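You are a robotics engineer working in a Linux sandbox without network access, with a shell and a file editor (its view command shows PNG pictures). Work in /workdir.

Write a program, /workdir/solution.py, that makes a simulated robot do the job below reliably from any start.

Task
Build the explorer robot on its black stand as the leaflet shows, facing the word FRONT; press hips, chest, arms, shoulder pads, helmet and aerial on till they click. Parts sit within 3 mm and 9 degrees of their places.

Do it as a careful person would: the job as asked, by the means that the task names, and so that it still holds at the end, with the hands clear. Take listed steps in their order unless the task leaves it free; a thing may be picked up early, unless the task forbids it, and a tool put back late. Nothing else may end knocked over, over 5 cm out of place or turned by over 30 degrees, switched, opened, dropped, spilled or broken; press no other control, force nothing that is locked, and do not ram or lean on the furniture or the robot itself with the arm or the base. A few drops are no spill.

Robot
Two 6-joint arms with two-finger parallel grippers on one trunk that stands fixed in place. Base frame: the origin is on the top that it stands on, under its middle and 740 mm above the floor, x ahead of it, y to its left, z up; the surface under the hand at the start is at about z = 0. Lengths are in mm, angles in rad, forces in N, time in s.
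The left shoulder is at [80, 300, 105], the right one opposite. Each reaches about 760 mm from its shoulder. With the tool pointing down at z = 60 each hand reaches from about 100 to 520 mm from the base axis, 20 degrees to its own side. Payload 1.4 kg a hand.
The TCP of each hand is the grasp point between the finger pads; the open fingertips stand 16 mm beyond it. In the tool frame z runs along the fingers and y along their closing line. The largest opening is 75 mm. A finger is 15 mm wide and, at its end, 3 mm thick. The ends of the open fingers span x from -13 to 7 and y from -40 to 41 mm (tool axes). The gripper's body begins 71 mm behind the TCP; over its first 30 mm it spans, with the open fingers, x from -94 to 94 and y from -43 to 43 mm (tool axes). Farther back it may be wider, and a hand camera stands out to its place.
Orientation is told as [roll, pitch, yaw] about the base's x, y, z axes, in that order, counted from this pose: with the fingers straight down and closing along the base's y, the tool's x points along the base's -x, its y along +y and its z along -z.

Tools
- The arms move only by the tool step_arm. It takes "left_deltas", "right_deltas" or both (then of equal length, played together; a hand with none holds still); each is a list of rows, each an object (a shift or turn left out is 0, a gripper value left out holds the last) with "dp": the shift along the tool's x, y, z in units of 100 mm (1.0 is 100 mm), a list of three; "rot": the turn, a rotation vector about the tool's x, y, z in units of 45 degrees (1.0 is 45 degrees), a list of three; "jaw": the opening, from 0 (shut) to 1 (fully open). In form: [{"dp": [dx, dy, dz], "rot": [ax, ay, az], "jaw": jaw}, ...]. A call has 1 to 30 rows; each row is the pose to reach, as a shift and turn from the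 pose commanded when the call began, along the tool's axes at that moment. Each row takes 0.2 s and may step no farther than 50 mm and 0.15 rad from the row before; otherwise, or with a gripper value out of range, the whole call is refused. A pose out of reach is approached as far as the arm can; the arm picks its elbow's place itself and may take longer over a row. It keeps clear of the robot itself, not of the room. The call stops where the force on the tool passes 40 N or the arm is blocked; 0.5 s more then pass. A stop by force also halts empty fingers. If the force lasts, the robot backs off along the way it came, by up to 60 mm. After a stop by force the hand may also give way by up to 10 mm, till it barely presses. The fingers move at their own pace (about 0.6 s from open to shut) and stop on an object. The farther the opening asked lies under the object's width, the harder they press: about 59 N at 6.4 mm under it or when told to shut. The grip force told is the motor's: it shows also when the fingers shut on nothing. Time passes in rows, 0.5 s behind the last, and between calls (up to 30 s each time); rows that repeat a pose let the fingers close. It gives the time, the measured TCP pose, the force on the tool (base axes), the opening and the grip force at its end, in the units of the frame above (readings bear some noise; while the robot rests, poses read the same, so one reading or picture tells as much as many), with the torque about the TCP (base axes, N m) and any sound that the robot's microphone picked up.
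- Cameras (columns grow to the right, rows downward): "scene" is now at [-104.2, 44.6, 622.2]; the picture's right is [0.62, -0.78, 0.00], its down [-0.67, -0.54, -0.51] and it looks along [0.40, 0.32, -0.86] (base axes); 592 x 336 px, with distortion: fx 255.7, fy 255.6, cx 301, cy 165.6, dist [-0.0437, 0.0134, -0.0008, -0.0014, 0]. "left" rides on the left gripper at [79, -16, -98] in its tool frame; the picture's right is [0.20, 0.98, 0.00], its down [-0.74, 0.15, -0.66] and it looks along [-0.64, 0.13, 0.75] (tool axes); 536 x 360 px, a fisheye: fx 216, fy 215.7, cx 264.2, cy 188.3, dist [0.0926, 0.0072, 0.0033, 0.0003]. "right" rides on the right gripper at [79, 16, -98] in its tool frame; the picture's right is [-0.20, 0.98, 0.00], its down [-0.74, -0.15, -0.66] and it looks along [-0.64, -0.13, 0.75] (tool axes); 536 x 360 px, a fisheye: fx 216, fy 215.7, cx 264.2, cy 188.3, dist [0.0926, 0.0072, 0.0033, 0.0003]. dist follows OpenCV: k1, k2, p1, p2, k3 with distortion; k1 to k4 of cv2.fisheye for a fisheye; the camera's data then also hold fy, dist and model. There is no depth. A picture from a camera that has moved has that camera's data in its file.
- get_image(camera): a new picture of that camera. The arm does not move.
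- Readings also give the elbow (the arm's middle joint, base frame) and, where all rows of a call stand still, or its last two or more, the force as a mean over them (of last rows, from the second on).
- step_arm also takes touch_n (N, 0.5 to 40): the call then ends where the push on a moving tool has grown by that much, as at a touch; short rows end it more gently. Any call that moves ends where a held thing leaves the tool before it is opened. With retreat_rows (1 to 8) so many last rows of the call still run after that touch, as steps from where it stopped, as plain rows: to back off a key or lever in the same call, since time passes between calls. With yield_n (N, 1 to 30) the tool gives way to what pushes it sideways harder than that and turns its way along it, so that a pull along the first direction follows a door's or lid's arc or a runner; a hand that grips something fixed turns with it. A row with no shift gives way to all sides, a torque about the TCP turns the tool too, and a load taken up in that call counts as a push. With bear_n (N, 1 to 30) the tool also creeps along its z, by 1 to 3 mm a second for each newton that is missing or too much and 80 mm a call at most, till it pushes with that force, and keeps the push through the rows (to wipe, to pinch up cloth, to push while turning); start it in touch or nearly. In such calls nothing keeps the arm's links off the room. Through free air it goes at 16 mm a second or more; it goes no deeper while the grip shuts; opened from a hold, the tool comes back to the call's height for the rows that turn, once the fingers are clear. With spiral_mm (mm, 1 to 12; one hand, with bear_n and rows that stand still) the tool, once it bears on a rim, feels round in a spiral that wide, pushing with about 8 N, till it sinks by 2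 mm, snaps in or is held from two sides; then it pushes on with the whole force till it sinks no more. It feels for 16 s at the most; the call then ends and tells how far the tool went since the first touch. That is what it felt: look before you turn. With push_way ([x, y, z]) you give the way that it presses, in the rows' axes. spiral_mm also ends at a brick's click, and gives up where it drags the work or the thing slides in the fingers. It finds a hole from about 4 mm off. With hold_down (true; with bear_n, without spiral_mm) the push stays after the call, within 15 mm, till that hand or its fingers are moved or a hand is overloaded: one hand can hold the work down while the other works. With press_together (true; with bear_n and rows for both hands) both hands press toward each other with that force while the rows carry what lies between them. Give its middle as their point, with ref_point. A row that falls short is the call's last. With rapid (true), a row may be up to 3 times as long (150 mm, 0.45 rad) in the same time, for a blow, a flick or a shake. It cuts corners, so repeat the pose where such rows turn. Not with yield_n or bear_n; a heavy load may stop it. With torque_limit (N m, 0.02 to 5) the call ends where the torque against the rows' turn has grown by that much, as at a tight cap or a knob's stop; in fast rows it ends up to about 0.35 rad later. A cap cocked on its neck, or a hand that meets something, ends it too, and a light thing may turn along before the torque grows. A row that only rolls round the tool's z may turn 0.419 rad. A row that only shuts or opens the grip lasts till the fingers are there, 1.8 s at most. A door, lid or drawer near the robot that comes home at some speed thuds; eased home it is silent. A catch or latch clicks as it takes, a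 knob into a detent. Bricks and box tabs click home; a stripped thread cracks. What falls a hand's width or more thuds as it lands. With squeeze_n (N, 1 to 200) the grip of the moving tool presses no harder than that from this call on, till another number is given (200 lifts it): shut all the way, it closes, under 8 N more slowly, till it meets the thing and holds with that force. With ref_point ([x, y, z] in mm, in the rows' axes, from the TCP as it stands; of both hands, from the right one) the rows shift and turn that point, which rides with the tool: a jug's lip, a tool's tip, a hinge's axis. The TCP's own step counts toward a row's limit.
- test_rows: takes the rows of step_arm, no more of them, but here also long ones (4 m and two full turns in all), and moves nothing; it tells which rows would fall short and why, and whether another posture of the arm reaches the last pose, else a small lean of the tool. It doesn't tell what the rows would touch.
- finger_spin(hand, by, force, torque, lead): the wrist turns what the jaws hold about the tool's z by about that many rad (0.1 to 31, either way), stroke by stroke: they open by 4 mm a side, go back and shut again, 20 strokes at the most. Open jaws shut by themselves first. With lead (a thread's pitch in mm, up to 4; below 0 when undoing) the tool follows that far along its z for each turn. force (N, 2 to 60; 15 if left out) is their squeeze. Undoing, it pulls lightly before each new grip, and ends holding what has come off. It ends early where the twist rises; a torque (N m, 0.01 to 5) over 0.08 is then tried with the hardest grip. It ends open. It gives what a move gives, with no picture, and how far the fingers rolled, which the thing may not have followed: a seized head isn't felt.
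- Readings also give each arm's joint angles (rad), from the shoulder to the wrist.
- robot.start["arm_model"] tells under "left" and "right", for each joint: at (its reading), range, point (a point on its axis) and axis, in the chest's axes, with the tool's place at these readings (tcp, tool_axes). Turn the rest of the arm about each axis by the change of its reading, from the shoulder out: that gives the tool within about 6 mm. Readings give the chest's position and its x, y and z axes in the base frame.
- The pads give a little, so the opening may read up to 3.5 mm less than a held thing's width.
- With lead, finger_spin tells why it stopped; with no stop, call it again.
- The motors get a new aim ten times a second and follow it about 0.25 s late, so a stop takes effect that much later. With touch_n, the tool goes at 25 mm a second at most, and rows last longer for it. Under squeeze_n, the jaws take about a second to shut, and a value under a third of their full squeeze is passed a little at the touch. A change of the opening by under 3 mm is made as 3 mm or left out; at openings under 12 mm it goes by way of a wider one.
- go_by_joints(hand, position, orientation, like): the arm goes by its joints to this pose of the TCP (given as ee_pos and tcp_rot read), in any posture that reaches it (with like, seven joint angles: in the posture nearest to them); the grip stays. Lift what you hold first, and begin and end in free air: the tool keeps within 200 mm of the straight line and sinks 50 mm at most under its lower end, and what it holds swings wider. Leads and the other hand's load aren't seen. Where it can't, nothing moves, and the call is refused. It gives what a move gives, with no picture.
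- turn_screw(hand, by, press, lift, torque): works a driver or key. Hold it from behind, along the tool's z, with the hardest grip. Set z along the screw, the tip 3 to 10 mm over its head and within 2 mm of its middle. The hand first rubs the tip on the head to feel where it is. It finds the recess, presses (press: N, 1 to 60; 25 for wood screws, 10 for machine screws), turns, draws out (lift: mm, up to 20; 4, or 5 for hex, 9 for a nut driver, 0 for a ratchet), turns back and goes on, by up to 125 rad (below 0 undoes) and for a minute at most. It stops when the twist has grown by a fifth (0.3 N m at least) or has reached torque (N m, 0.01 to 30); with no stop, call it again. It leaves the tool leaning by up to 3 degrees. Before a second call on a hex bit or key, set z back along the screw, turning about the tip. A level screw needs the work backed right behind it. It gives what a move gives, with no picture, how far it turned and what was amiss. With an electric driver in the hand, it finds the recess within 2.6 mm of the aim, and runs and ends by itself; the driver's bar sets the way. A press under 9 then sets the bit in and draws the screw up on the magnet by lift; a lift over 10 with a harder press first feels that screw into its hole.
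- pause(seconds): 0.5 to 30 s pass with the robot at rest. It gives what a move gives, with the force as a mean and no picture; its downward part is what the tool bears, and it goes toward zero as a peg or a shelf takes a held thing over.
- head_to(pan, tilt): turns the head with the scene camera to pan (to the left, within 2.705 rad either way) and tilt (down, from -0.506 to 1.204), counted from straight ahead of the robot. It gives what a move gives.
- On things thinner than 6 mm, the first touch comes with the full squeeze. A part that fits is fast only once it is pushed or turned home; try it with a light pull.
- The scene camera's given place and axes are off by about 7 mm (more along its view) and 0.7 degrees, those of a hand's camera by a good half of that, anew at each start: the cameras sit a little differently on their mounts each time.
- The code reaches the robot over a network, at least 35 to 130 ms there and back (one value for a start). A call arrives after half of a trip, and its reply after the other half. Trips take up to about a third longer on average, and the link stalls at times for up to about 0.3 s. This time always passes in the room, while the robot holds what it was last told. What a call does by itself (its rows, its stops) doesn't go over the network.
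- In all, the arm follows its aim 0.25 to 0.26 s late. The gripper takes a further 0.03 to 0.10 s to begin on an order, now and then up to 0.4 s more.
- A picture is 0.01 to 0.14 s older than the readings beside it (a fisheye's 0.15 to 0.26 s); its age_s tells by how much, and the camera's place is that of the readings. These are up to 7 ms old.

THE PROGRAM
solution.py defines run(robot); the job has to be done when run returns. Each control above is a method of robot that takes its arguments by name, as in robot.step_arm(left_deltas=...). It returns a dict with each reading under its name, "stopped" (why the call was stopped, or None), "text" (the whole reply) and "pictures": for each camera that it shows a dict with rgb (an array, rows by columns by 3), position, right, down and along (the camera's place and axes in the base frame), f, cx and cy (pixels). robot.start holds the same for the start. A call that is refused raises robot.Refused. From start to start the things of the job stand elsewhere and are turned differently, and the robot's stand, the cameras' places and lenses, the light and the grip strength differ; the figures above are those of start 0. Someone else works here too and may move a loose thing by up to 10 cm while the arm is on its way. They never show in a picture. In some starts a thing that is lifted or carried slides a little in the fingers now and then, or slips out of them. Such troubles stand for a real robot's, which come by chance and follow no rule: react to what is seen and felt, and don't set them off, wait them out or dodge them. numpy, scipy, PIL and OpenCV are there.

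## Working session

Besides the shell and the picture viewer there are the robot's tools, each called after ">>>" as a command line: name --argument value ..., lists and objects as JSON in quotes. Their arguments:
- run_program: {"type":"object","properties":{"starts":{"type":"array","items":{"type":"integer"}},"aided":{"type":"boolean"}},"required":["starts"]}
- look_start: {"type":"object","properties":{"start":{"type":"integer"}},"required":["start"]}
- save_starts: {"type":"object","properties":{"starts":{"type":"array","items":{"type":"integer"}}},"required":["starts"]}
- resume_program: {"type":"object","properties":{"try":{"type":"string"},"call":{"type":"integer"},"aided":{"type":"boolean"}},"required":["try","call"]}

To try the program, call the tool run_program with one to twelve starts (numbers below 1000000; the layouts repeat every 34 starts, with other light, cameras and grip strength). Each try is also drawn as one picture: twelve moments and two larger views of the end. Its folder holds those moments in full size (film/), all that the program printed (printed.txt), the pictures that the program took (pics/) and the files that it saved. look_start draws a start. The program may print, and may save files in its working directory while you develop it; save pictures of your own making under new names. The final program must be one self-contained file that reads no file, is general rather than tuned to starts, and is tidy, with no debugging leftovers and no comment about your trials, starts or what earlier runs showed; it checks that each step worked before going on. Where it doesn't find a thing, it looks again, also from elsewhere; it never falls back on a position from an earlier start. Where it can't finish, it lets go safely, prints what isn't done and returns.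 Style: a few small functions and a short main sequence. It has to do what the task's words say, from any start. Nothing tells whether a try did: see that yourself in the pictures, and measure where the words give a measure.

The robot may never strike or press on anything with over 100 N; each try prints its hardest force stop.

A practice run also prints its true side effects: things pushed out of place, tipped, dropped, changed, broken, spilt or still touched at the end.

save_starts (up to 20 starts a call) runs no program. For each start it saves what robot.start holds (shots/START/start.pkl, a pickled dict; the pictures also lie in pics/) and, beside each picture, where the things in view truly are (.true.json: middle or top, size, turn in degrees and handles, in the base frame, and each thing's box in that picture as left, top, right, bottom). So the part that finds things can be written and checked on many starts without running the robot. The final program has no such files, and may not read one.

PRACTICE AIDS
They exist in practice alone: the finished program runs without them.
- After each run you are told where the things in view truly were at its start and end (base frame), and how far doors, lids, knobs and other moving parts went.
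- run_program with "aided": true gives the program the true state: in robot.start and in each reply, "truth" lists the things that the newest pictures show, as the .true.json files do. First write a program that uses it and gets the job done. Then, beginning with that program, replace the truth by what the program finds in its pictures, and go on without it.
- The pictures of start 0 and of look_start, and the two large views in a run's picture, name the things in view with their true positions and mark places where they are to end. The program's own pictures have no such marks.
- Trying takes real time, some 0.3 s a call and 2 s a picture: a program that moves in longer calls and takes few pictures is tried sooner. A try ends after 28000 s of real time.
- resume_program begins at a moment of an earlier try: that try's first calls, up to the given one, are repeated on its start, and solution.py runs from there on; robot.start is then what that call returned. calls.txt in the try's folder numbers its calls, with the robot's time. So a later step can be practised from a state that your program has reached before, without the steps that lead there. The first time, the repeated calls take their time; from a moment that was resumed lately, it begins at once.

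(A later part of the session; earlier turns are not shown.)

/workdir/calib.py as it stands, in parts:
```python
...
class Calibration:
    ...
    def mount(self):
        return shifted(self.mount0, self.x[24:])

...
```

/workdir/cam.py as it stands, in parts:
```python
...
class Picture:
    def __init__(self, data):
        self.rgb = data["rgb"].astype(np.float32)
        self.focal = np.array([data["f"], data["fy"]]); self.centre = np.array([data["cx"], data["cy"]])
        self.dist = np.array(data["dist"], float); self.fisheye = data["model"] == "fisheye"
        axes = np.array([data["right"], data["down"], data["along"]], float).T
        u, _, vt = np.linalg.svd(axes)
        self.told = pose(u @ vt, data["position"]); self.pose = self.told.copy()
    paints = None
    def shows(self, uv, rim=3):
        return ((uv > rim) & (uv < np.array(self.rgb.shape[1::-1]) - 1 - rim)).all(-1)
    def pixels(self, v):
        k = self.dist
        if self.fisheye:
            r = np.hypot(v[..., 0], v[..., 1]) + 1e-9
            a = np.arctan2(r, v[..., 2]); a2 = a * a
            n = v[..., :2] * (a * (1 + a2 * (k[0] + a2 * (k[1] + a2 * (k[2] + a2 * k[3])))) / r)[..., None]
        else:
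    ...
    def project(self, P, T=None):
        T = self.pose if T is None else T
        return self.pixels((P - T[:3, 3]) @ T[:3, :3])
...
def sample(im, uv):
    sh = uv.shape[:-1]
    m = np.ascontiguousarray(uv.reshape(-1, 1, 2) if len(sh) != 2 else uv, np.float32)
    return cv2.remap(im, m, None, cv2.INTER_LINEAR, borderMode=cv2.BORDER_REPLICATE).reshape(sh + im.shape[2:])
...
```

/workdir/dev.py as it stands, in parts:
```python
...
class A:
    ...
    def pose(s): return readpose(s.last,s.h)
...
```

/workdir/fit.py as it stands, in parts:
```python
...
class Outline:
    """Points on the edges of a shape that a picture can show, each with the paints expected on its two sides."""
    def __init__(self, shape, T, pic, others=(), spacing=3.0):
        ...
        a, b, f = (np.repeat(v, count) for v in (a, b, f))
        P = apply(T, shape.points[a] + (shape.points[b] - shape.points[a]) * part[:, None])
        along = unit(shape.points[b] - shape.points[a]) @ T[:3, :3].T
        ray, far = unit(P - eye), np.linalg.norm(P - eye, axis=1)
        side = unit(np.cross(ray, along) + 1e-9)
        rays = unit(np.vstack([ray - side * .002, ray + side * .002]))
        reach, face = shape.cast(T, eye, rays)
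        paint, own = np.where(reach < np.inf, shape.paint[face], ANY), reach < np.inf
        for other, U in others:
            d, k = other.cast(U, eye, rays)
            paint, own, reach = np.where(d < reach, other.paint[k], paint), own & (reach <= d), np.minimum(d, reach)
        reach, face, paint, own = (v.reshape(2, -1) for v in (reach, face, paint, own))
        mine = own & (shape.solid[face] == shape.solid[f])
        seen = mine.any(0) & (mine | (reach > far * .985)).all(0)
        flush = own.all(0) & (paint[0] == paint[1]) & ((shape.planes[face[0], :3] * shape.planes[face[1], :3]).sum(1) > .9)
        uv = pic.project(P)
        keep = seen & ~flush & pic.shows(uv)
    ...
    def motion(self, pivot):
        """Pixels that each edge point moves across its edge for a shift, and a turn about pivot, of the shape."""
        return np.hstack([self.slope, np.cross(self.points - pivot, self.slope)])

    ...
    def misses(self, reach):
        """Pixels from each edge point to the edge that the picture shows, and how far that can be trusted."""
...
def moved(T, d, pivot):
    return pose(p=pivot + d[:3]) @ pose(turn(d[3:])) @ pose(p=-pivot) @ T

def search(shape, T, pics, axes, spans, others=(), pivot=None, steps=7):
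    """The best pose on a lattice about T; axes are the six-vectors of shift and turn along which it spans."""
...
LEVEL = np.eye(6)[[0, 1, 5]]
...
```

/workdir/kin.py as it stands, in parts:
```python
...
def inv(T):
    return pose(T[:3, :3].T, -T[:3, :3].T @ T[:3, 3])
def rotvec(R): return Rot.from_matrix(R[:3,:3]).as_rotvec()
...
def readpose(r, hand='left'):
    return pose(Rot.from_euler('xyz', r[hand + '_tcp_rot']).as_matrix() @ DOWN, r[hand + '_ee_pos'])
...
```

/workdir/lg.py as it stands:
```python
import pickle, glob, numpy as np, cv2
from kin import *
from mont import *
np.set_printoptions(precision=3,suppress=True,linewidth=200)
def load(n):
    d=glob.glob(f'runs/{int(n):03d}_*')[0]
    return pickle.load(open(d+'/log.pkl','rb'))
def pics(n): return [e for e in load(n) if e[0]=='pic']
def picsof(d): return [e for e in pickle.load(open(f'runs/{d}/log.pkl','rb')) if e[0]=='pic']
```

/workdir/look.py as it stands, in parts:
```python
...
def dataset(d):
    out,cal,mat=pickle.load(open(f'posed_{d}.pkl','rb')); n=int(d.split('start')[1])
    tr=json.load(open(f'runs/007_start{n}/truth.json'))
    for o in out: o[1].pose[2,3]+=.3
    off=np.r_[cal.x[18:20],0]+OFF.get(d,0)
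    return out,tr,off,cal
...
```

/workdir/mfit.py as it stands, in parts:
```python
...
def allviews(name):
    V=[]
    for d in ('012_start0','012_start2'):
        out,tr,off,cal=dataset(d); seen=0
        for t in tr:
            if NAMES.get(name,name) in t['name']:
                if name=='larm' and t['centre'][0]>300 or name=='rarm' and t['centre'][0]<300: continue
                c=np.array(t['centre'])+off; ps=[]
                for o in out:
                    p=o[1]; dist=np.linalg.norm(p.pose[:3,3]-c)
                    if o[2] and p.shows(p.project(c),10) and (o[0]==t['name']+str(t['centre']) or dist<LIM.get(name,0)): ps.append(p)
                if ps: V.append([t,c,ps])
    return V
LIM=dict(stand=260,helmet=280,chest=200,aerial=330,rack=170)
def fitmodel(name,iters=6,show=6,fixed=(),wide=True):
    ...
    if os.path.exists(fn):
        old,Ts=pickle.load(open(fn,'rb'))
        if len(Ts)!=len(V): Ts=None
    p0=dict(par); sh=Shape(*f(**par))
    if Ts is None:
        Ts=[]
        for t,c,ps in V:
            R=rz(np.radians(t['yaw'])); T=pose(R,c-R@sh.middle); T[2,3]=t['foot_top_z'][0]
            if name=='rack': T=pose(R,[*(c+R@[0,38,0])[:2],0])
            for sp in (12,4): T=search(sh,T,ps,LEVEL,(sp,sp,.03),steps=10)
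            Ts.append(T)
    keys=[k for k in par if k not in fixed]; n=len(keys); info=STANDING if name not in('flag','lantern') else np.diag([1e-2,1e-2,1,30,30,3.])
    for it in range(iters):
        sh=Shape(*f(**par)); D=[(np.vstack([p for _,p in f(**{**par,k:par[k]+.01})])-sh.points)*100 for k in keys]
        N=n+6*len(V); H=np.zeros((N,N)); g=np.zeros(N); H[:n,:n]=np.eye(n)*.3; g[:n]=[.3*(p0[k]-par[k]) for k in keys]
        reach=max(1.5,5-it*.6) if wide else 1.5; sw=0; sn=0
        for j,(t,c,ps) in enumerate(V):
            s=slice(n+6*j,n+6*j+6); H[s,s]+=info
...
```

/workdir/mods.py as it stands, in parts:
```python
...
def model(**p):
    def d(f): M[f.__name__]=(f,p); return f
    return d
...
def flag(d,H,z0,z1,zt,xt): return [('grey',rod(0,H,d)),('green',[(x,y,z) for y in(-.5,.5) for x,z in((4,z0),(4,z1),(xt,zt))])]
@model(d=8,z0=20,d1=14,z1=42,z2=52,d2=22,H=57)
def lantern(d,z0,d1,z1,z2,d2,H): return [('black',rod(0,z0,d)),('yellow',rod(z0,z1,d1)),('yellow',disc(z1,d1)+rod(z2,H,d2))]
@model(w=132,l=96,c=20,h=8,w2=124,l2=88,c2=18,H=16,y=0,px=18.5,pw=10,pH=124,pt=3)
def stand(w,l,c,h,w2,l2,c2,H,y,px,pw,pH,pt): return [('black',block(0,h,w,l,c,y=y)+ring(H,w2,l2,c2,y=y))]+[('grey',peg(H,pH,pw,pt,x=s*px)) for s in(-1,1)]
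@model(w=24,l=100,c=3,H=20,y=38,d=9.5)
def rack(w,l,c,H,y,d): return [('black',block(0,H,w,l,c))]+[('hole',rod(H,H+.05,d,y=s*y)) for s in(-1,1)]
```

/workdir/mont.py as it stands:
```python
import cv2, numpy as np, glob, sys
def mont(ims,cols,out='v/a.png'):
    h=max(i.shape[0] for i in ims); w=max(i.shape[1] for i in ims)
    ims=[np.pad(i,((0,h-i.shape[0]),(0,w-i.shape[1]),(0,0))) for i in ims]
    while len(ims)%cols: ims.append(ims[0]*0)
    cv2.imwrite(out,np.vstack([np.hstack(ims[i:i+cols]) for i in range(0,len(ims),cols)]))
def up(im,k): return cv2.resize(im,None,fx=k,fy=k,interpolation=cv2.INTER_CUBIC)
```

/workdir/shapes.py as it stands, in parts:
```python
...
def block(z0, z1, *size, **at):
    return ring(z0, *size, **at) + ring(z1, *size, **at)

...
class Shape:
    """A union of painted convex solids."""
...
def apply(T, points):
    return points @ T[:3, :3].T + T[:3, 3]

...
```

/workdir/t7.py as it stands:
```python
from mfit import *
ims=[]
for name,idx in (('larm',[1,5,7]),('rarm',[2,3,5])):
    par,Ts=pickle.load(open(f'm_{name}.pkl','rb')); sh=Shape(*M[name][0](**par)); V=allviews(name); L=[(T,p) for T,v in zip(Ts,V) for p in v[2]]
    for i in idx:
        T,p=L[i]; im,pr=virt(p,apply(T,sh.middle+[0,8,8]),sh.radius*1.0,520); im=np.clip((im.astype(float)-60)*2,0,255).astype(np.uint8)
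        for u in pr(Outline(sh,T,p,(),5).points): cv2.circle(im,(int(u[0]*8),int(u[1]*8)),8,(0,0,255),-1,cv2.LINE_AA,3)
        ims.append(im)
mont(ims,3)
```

View /workdir/v/a.png

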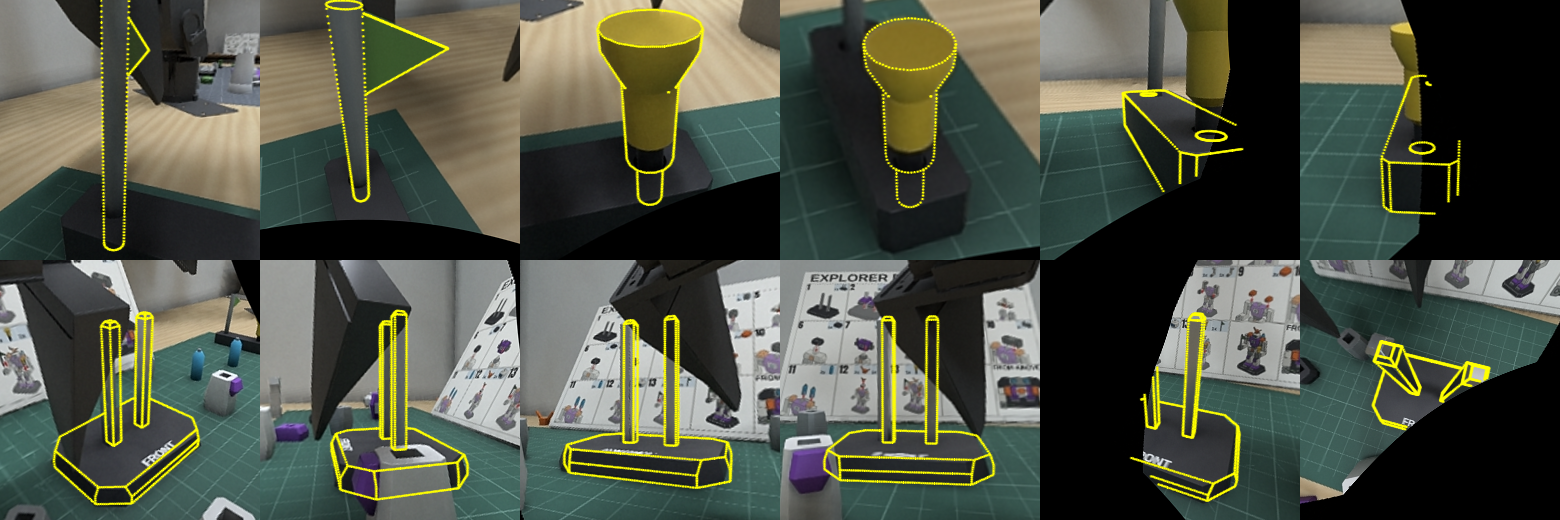

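View /workdir/v/b.png

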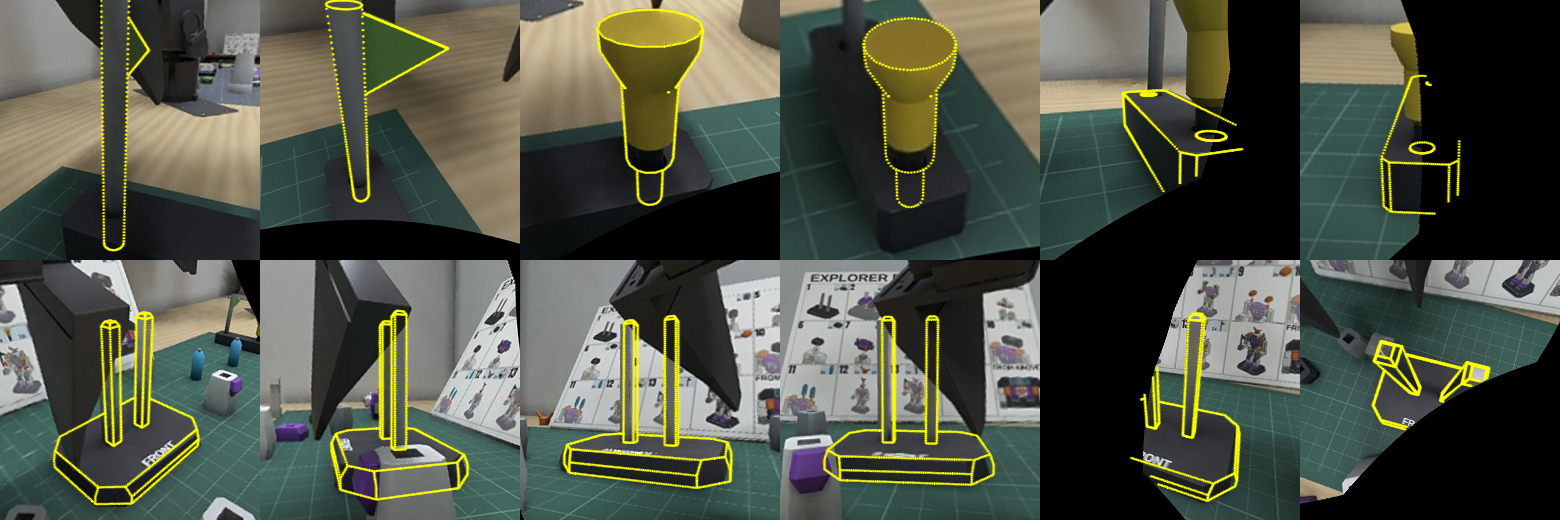

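```bash
cd /workdir; python - <<'E'
from lg import *
P=pics(11)
for i,e in enumerate(P): print(i,e[1],e[2],e[5]['left_width'],e[5]['left_ee_pos'],e[5]['left_tcp_rot'])
L=[e for e in P if e[2]=='left'][:4]
mont([np.clip(255*(up(e[3]['rgb'][:220,:,::-1],1.45)/255.)**.55,0,255).astype(np.uint8) for e in L],2)
E
```

```text
0  left 75.1 [329.1, 129.5, 167.0] [-0.005, -0.243, -0.358]
1  left 49.9 [329.5, 129.3, 167.0] [-0.002, -0.246, -0.36]
2  left 24.9 [329.6, 129.6, 166.9] [-0.003, -0.244, -0.36]
3  left 0.0 [330.0, 130.1, 167.1] [-0.003, -0.246, -0.358]
4  left 74.8 [331.8, 130.3, 166.8] [0.005, -0.259, -1.037]
5  left 74.8 [328.8, 132.8, 170.0] [0.007, -0.255, -1.735]
6  left 74.8 [327.3, 130.9, 170.5] [0.003, -0.252, 0.513]
7  left 37.7 [349.3, 752.2, 65.6] [0.025, -1.227, 0.967]
8  scene 37.7 [349.3, 752.2, 65.6] [0.025, -1.227, 0.967]
9  right 75.1 [329.2, 129.5, 167.0] [-0.005, -0.243, -0.358]
10  right 75.1 [329.2, 129.5, 167.0] [-0.005, -0.243, -0.358]
11  right 75.1 [329.2, 129.5, 167.0] [-0.005, -0.243, -0.358]
12  right 75.1 [329.2, 129.5, 167.0] [-0.005, -0.243, -0.358]
13  right 75.1 [329.2, 129.5, 167.0] [-0.005, -0.243, -0.358]
14  right 75.1 [329.2, 129.5, 167.0] [-0.005, -0.243, -0.358]
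15  right 75.1 [329.2, 129.5, 167.0] [-0.005, -0.243, -0.358]
```

View /workdir/v/a.png

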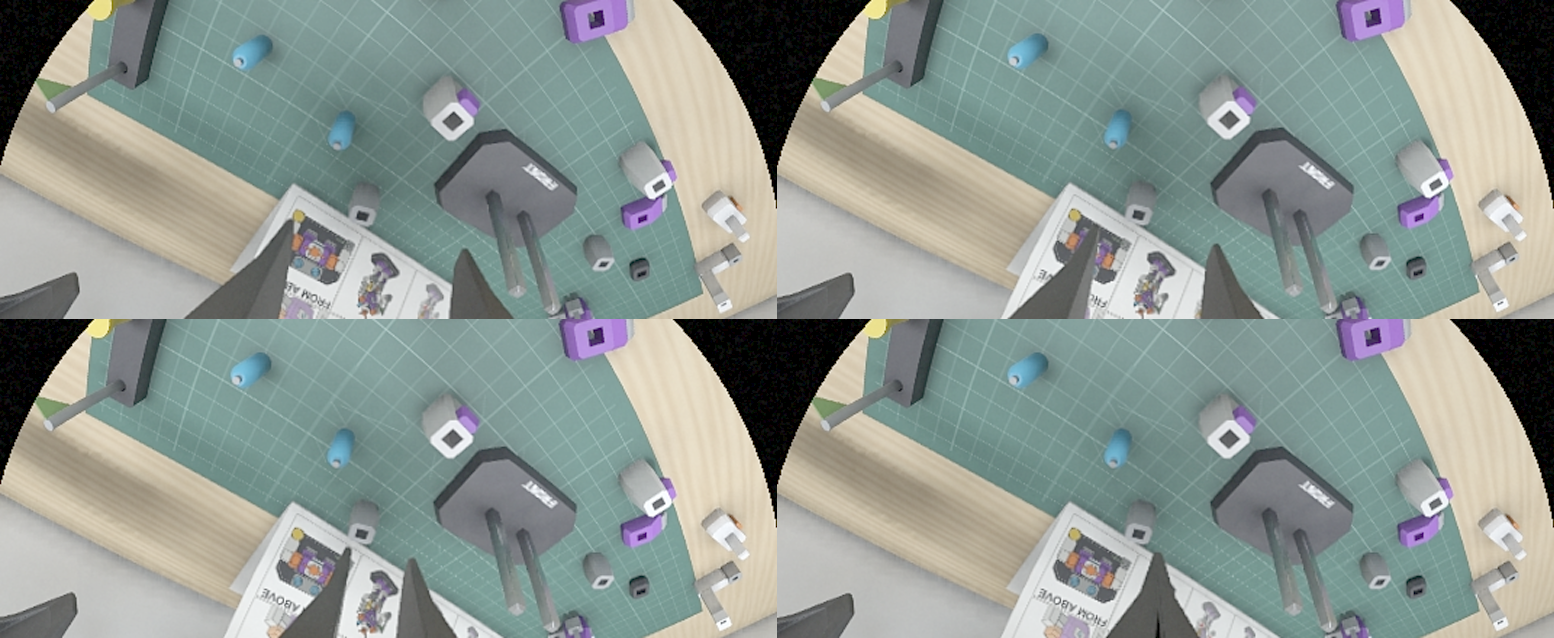

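```bash
cd /workdir; python - <<'E'
from lg import *
P=pics(11)
g=lambda im:np.clip(255*(im/255.)**.55*1.2,0,255).astype(np.uint8)
ims=[g(up(e[3]['rgb'][140:360,60:450,::-1],2)) for e in (P[0],P[2])]
mont(ims,2,'v/b.png')
from cam import *
ims=[]
for e in P[9:]:
    p=Picture(e[3]); c=p.project(np.array([315,135,215.])).astype(int); print(c,p.pose[:3,3])
    im=np.pad(e[3]['rgb'][:,:,::-1],((100,100),(100,100),(0,0)))[c[1]:c[1]+200,c[0]:c[0]+200]
    ims.append(g(up(im,2)))
mont(ims,4)
E
```

```text
[320 169] [ 278.4 -120.1  212.3]
[320 169] [ 278.5 -120.   212.6]
[320 168] [ 278.5 -120.   212.6]
[320 168] [ 278.6 -119.9  212.8]
[320 167] [ 278.8 -119.9  213.3]
[320 167] [ 278.9 -119.8  213.6]
[320 166] [ 279.  -119.3  214.1]
```

View /workdir/v/b.png

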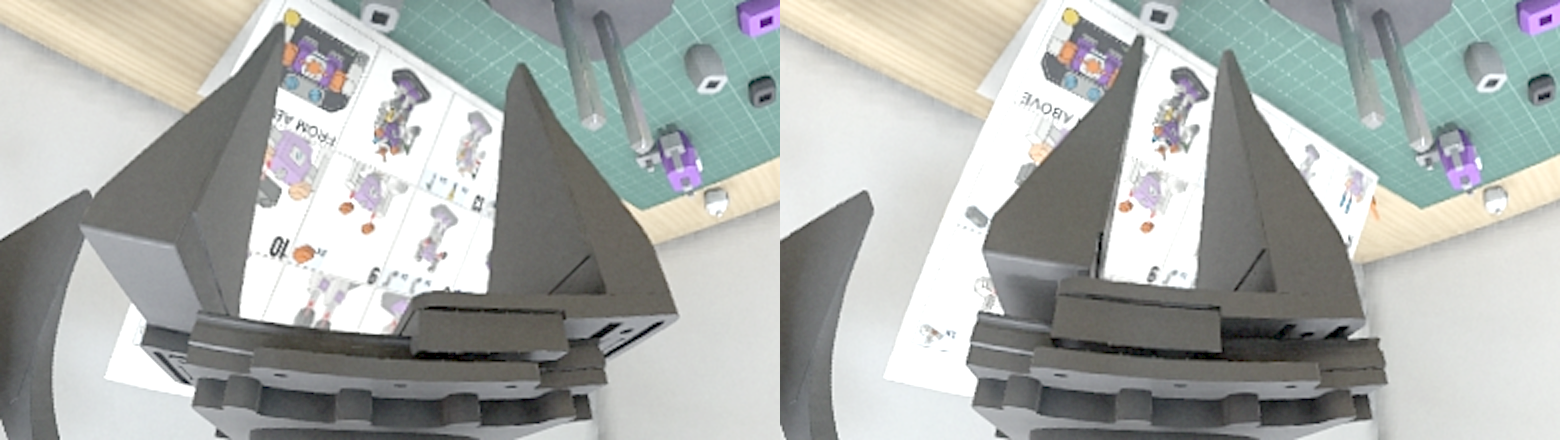

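View /workdir/v/a.png

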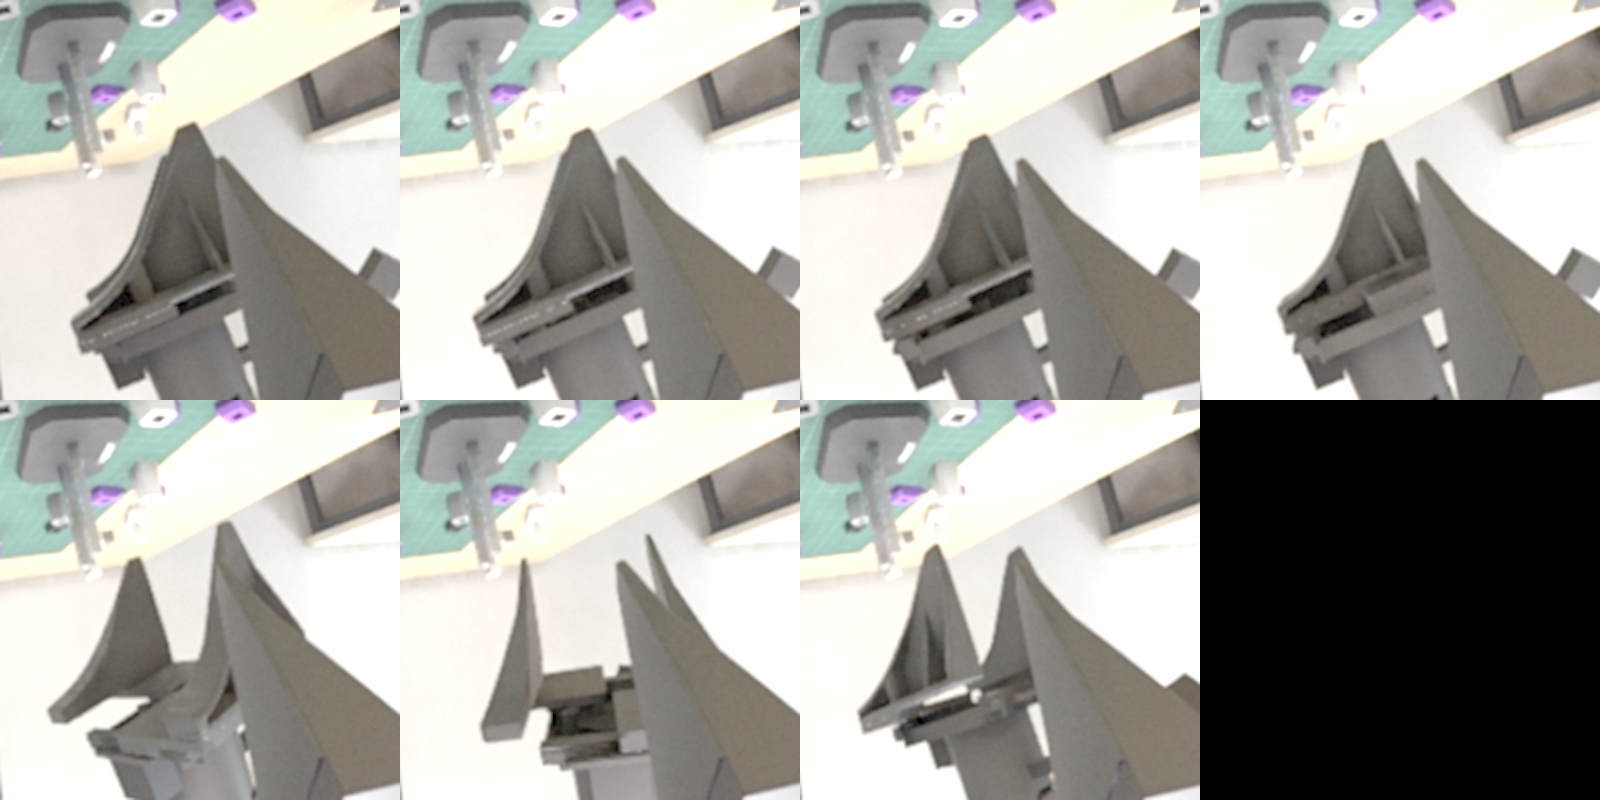

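```bash
cd /workdir; cat > t8.py <<'E'
from lg import *
from calib import *
out,cal,mat=pickle.load(open('posed_012_start0.pkl','rb'))
P=pics(11); p=Picture(P[0][3]); p.pose=cal.mount(); print(cal.mount0,cal.mount())
g=lambda im:np.clip(255*(im/255.)**.55*1.2,0,255).astype(np.uint8)
ims=[]
k=5
for y in (37.5,-37.5):
    X,Z=np.meshgrid(np.arange(-100,55,1/k),np.arange(25,-90,-1/k))
    im=g(sample(p.rgb,p.project(np.stack([X,X*0+y,Z],-1))))[:,:,::-1].copy()
    for x in range(-100,55,10):
        for z in range(-80,25,10): cv2.circle(im,((x+100)*k,(25-z)*k),4 if x==z==0 else 2,(0,0,255) if x%50 or z%50 else (255,0,0),-1)
    ims.append(im)
mont(ims,2)
E
python t8.py
```

```text
[[  0.203  -0.738  -0.643  79.237]
 [  0.979   0.153   0.133 -16.072]
 [  0.     -0.657   0.754 -98.321]
 [  0.      0.      0.      1.   ]] [[  0.204  -0.735  -0.647  80.468]
 [  0.979   0.151   0.138 -14.869]
 [ -0.003  -0.661   0.75  -97.188]
 [  0.      0.      0.      1.   ]]
```

View /workdir/v/a.png

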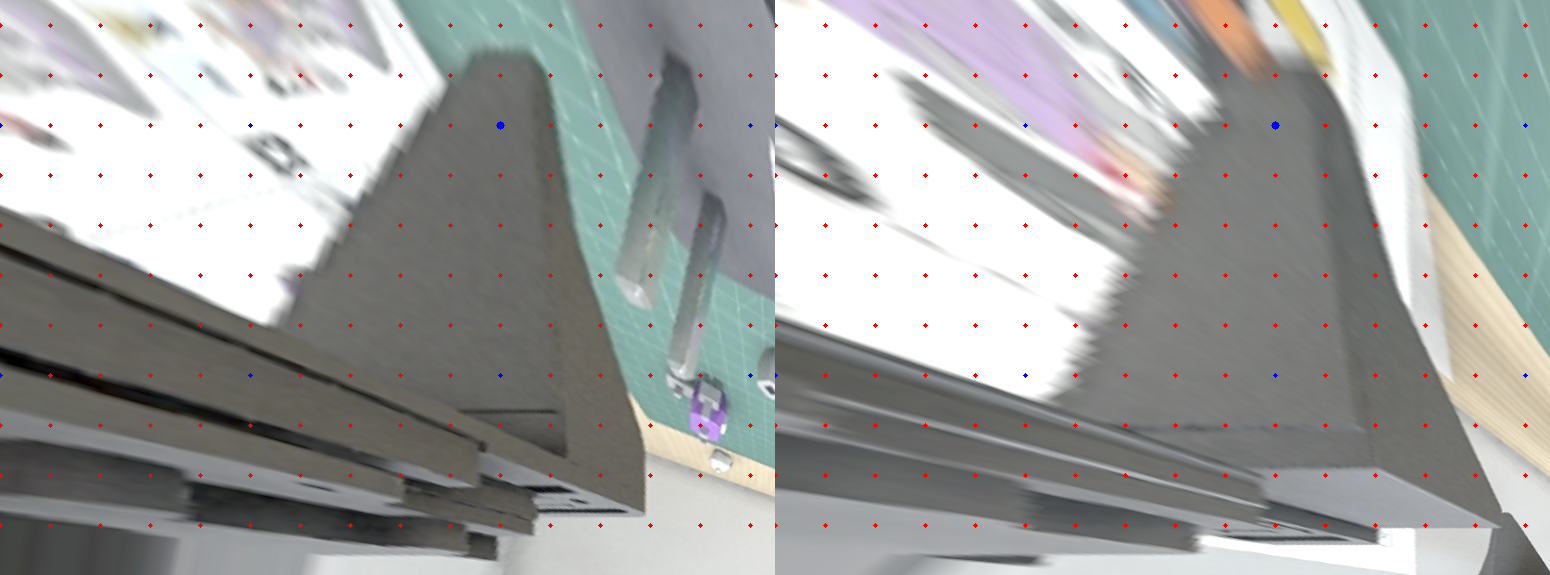

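```bash
cd /workdir; cat > ffit.py <<'E'
from mfit import *
Z=(16,0,-20,-45,-60)
par=dict(a0=-6,a1=-14,a2=-27,a3=-42,a4=-52,b0=6,b1=8,b2=10,b3=13,b4=15,t0=2.5,t1=5,t2=9,t3=18,t4=22,c0=6,c1=8,c2=10,c3=13,c4=15)
def fing(w,**p):
    sec=lambda k,s:[(p[f'a{k}'],s*w/2,Z[k]),(p[f'b{k}'],s*w/2,Z[k]),(p[f'a{k}'],s*(w/2+p[f't{k}']),Z[k]),(p[f'c{k}'],s*(w/2+p[f't{k}']),Z[k])]
    return [('black',sec(k,s)+sec(k+1,s)) for s in(-1,1) for k in range(4)]
G=[]
for n in range(20):
    if n==8: continue
    st=pickle.load(open(f'shots/{n}/start.pkl','rb'))
    for h in ('left','right'):
        p=Picture(st['pictures'][h]); p.pose=inv(readpose(st,h))@p.told; L=[(p,75.0)]
        if n==0 and h=='left':
            for e in pics(11)[:7]:
                q=Picture(e[3]); q.pose=p.pose; L.append((q,max(e[5]['left_width'],.3)))
        G.append([L,np.eye(4),n,h])
p0=dict(par); keys=list(par); n=len(keys); info=np.diag([1/16]*3+[1/.007**2]*3)*.15
sh=Shape(*fing(75,**par))
for g in G:
    for sp in (8,3): g[1]=search(sh,g[1],[g[0][0][0]],np.eye(6)[:3],(sp,sp,sp),steps=6)
for it in range(14):
    S={w:Shape(*fing(w,**par)) for w in {w for g in G for _,w in g[0]}}
    D=[(np.vstack([p for _,p in fing(75,**{**par,k:par[k]+.01})])-S[75.].points)*100 for k in keys]
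    N=n+6*len(G); H=np.zeros((N,N)); b=np.zeros(N); H[:n,:n]=np.eye(n)*.1; b[:n]=[.1*(p0[k]-par[k]) for k in keys]; reach=max(1.5,7-it*.6); sw=sn=0
    for j,(L,T,_,_) in enumerate(G):
        s=slice(n+6*j,n+6*j+6); piv=apply(np.eye(4),L[0][0].pose[:3,3]); H[s,s]+=info; b[s]+=info@-np.r_[apply(T,piv)-piv,rotvec(T)]
        for p,w in L:
            l=Outline(S[w],T,p); e,W=l.misses(reach); a,c,u=l.source; J=np.zeros((len(e),N)); W=W*(l.points[:,2]>-57)
            for i,d in enumerate(D): J[:,i]=((d[a]+(d[c]-d[a])*u[:,None])*l.slope).sum(1)
            J[:,s]=l.motion(piv); W=W/(1+(e/(reach/2))**2)**2; H+=J.T*W@J; b+=J.T*W@e; sw+=W.sum(); sn+=l.weight.sum()
    d=np.linalg.solve(H,b)
    for i,k in enumerate(keys): par[k]+=d[i]
    for j,g in enumerate(G): g[1]=moved(g[1],d[n+6*j:n+6*j+6],g[0][0][0].pose[:3,3])
print(sw/sn,{k:round(float(v),1) for k,v in par.items()})
E=np.array([np.r_[(inv(g[1])@g[0][0][0].pose-g[0][0][0].pose)[:3,3],-rotvec(g[1])*1000] for g in G]); print(E[:8].round(1),E[::2].mean(0),E[1::2].mean(0),E.std(0))
ims=[]
for L,T in ((G[0][0][0],G[0][1]),(G[0][0][2],G[0][1]),(G[4][0][0],G[4][1]),(G[5][0][0],G[5][1])):
    p,w=L; im=up(np.clip(255*(p.rgb[130:330,70:460,::-1]/255.)**.55*1.2,0,255).astype(np.uint8),2)
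    for u in (Outline(Shape(*fing(w,**par)),T,p).uv-[70,130])*2+.5: cv2.circle(im,(int(u[0]*8),int(u[1]*8)),6,(0,0,255),-1,cv2.LINE_AA,3)
    ims.append(im)
mont(ims,2); pickle.dump(par,open('m_finger.pkl','wb'))
E
time python ffit.py
```

```text
0.3968909933849515 {'a0': -2.6, 'a1': -16.1, 'a2': -29.1, 'a3': -44.9, 'a4': -53.0, 'b0': 6.4, 'b1': 8.4, 'b2': 10.2, 'b3': 12.7, 'b4': 14.3, 't0': 2.1, 't1': 3.7, 't2': 6.0, 't3': 14.6, 't4': 26.0, 'c0': 8.5, 'c1': 9.6, 'c2': 12.3, 'c3': 14.2, 'c4': 8.3}
[[  2.    1.8   1.2   6.5  -2.8  -3. ]
 [ -2.8  -5.2   4.8 -20.6   4.3   5.1]
 [ -0.9   0.3   4.8  15.6   7.9   1. ]
 [ -1.9  -2.9   1.8 -17.2  -0.4   1.3]
 [  9.2   1.6  -2.1   2.2   4.1  -2.8]
 [  4.3  -0.5  -1.4 -13.1  -0.3   4. ]
 [  2.5  -1.1   0.7   7.9  -4.   -8. ]
 [  1.7  -4.1   0.3 -11.2  -0.   -1.8]] [ 0.838  1.967  1.625  9.167 -2.148 -4.337] [  1.253  -3.264   0.613 -17.202  -0.925  -0.001] [ 3.373  3.558  3.623 14.23   5.271  4.424]
real	0m9.427s
user	0m17.551s
sys	0m0.555s
```

View /workdir/v/a.png

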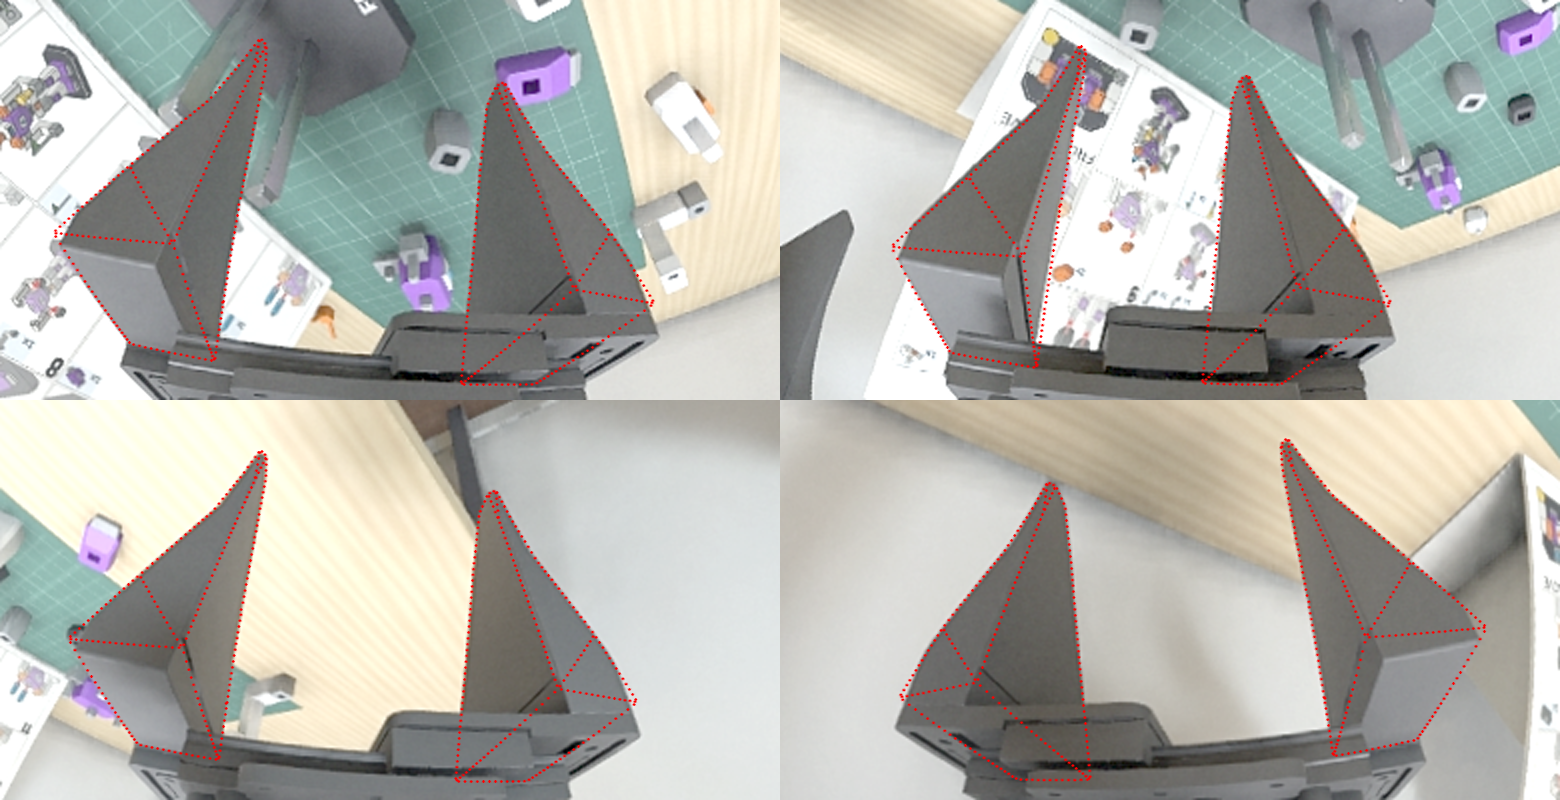

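```bash
cd /workdir; python - <<'E'
s=open('ffit.py').read()
a=s.index("Z=(16"); b=s.index("G=[]")
s=s[:a]+'''Z=(16,10,-5,-22,-45,-60)
base=dict(a=(-5,-9,-18,-29,-44,-53),b=(5,7,9,10.3,12.7,14.3),t=(2,3,4.2,6.5,15,24),i=(0,0,0,0,0,0))
par={f'{k}{j}':float(v[j]) for k,v in base.items() for j in range(6)}
par.update({f'd{j}':0. for j in range(6)})
del par['i0']
def fing(w,**p):
    p['i0']=0
    sec=lambda k,s:[(p[f'{e}{k}'],s*(w/2+p[f'i{k}']+t)+p[f'd{k}'],Z[k]) for e in 'ab' for t in (0,p[f't{k}'])]
    return [('black',sec(k,s)+sec(k+1,s)) for s in(-1,1) for k in range(5)]
'''+s[b:]
s=s.replace("L=[(p,75.0)]","""L=[(p,75.0)]
        if h=='right':
            p.rgb=p.rgb[:,::-1].copy(); p.centre[0]=535-p.centre[0]; p.pose=np.diag([1,-1,1,1.])@p.pose@np.diag([-1,1,1,1.])""")
s=s.replace("*.15\n","*.5\n").replace("H[:n,:n]=np.eye(n)*.1; b[:n]=[.1*","H[:n,:n]=np.eye(n)*1; b[:n]=[1*").replace("W=W*(l.points[:,2]>-57)","W=W*(l.points[:,2]>-48)*(5 if len(L)>1 else 1)").replace("max(1.5,7-it*.6)","max(1.5,4-it*.4)")
open('ffit.py','w').write(s)
E
time python ffit.py
```

```text
0.6240548480772229 {'a0': -1.4, 'a1': -8.6, 'a2': -20.9, 'a3': -31.3, 'a4': -48.6, 'a5': -53.0, 'b0': 8.7, 'b1': 8.5, 'b2': 8.4, 'b3': 11.0, 'b4': 11.8, 'b5': 13.3, 't0': 2.6, 't1': 3.8, 't2': 5.9, 't3': 9.1, 't4': 17.4, 't5': 22.9, 'i1': 0.3, 'i2': 0.6, 'i3': 0.5, 'i4': 1.1, 'i5': 0.2, 'd0': 0.1, 'd1': 0.2, 'd2': 0.1, 'd3': -0.3, 'd4': -0.6, 'd5': -0.9}
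[[  3.2   0.4   1.8  -8.6  -3.8  -1.3]
 [ -1.7   3.8   5.5   5.    1.4  -3.9]
 [  0.2  -1.5   5.6  -1.5   5.3   1.2]
 [ -0.7   1.5   2.3   2.1  -3.1   1. ]
 [ 10.6   0.2  -1.4 -11.8   1.4  -0.8]
 [  5.6  -1.2  -0.8  -2.8  -2.5  -2.1]
 [  3.6  -2.4   1.1  -6.6  -2.7  -4. ]
 [  3.    2.6   1.   -3.4  -2.9   2.7]] [ 1.919  0.55   2.12  -5.752 -2.186 -2.183] [ 2.471  1.702  1.225  1.835 -3.139  1.077] [3.531 2.61  3.608 5.674 3.989 3.239]
real	0m10.766s
user	0m20.087s
sys	0m0.625s
```

View /workdir/v/a.png

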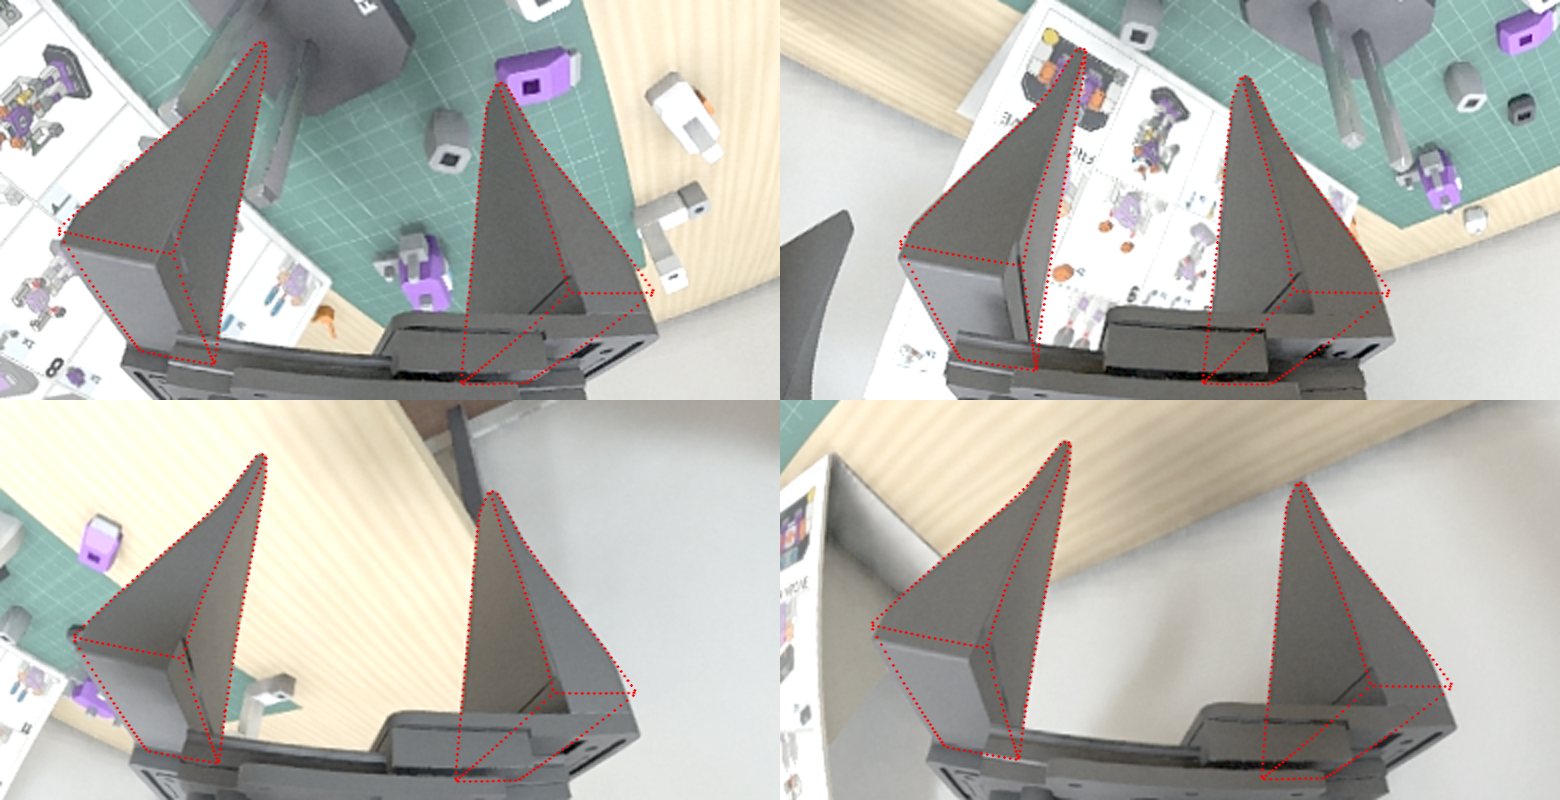

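```bash
cd /workdir; cat >> shapes.py <<'E'

FINGER = [(14.7, -3.8, 6.3, .1, 2.6), (8.7, -11, 6.1, .3, 3.8), (-6.3, -23.3, 6, .6, 5.9), (-23.3, -33.7, 8.6, .5, 9.1),
          (-46.3, -51, 9.4, 1.1, 17.4), (-63, -56, 11, 1, 24)]

from functools import lru_cache
@lru_cache(64)
def gripper(width):
    """The fingers at an opening, and the body behind them, in the tool frame."""
    cuts = [[[(x, s * (width / 2 + gap + t), z) for x in (a, b) for t in (0, thick)] for z, a, b, gap, thick in FINGER] for s in (-1, 1)]
    return Shape(*[("any", c[k] + c[k + 1]) for c in cuts for k in range(5)], ("any", block(-100, -63, 106, max(86, width + 50), x=-41)))
E
python - <<'E'
s=open('fit.py').read()
s=s.replace("for other, U in others:","for other, U in [*others, *pic.blockers]:")
open('fit.py','w').write(s)
s=open('cam.py').read()
s=s.replace("    paints = None\n","    paints = None; blockers = ()\n")
open('cam.py','w').write(s)
s=open('look.py').read()
s=s.replace("    for o in out: o[1].pose[2,3]+=.3\n","    from shapes import gripper\n    for o in out: o[1].pose[2,3]+=.3; o[1].blockers=[(gripper(77),o[1].pose@inv(cal.mount()))]\n")
open('look.py','w').write(s)
s=open('mods.py').read()
s=s.replace("@model(w=132,l=96,c=20,h=8,w2=124,l2=88,c2=18,H=16,y=0,px=18.5,pw=10,pH=124,pt=3)","@model(w=132,l=96,c=20,h=8,w2=124,l2=88,c2=18,H=16,y=-4,px=18.5,pw=10,pH=124,pt=3)")
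s=s.replace("def stand(w,l,c,h,w2,l2,c2,H,y,px,pw,pH,pt): return [('black',block(0,h,w,l,c,y=y)+","def stand(w,l,c,h,w2,l2,c2,H,y,px,pw,pH,pt): return [('black',block(0,h,w,l,c,y=y)+")
s=s.replace("@model(w=24,l=100,c=3,H=20,y=38,d=9.5)","@model(w=26,l=100,c=3,H=22,y=36,d=9.5)")
s=s.replace("@model(d=8,z0=20,","@model(d=8,z0=26,")
open('mods.py','w').write(s)
s=open('mfit.py').read()
s=s.replace("and (o[0]==t['name']+str(t['centre']) or dist<LIM.get(name,0))","and (o[0]==t['name']+str(t['centre']) or dist<LIM.get(name,0) or name=='rack' and 'flag' in o[0])").replace("R@[0,38,0]","R@[0,34,0]")
s=s.replace("for sp in (12,4): T=search(sh,T,ps,LEVEL,(sp,sp,.03),steps=10)","for sp in (6,3): T=search(sh,T,ps,LEVEL,(sp,sp,.01),steps=10)")
open('mfit.py','w').write(s)
E
rm m_stand.pkl m_rack.pkl m_lantern.pkl; sed -i 's/\[1,5,7\]/[1,4,6]/; s/\[2,3,5\]/[1,2,4]/' t7.py;  python mfit.py rack:6 stand:6 lantern:0 | sed 's/np.float64//g'; cp v/a.png v/b.png; python t7.py
```

```text
rack size [ 27.6 101.1  19.7] q 0.31 w=27.6,l=101.1,c=3.0,H=19.7,y=35.0,d=9.3
   off [([24.9, -25.0], (-0.0)), ([24.8, -24.8], (-0.0))]
stand size [134.4  94.  124.3] q 0.29 w=134.4,l=94.0,c=20.3,h=5.8,w2=128.4,l2=88.1,c2=19.5,H=15.8,y=-4.0,px=18.5,pw=9.5,pH=124.3,pt=3.3
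   off [([-2.4, -1.5], (0.0)), ([-2.5, -1.6], (0.3))]
lantern size [22.1 22.1 57. ] q 0.48 d=7.6,z0=26.7,d1=13.9,z1=44.0,z2=52.4,d2=22.1,H=57.0
   off [([0.2, -0.1], (-1.6)), ([-0.0, -0.2], (1.7))]Traceback (most recent call last):
  File "/workdir/t7.py", line 6, in <module>
    T,p=L[i]; im,pr=virt(p,apply(T,sh.middle+[0,8,8]),sh.radius*1.0,520); im=np.clip((im.astype(float)-60)*2,0,255).astype(np.uint8)
        ~^^^
IndexError: list index out of range
```

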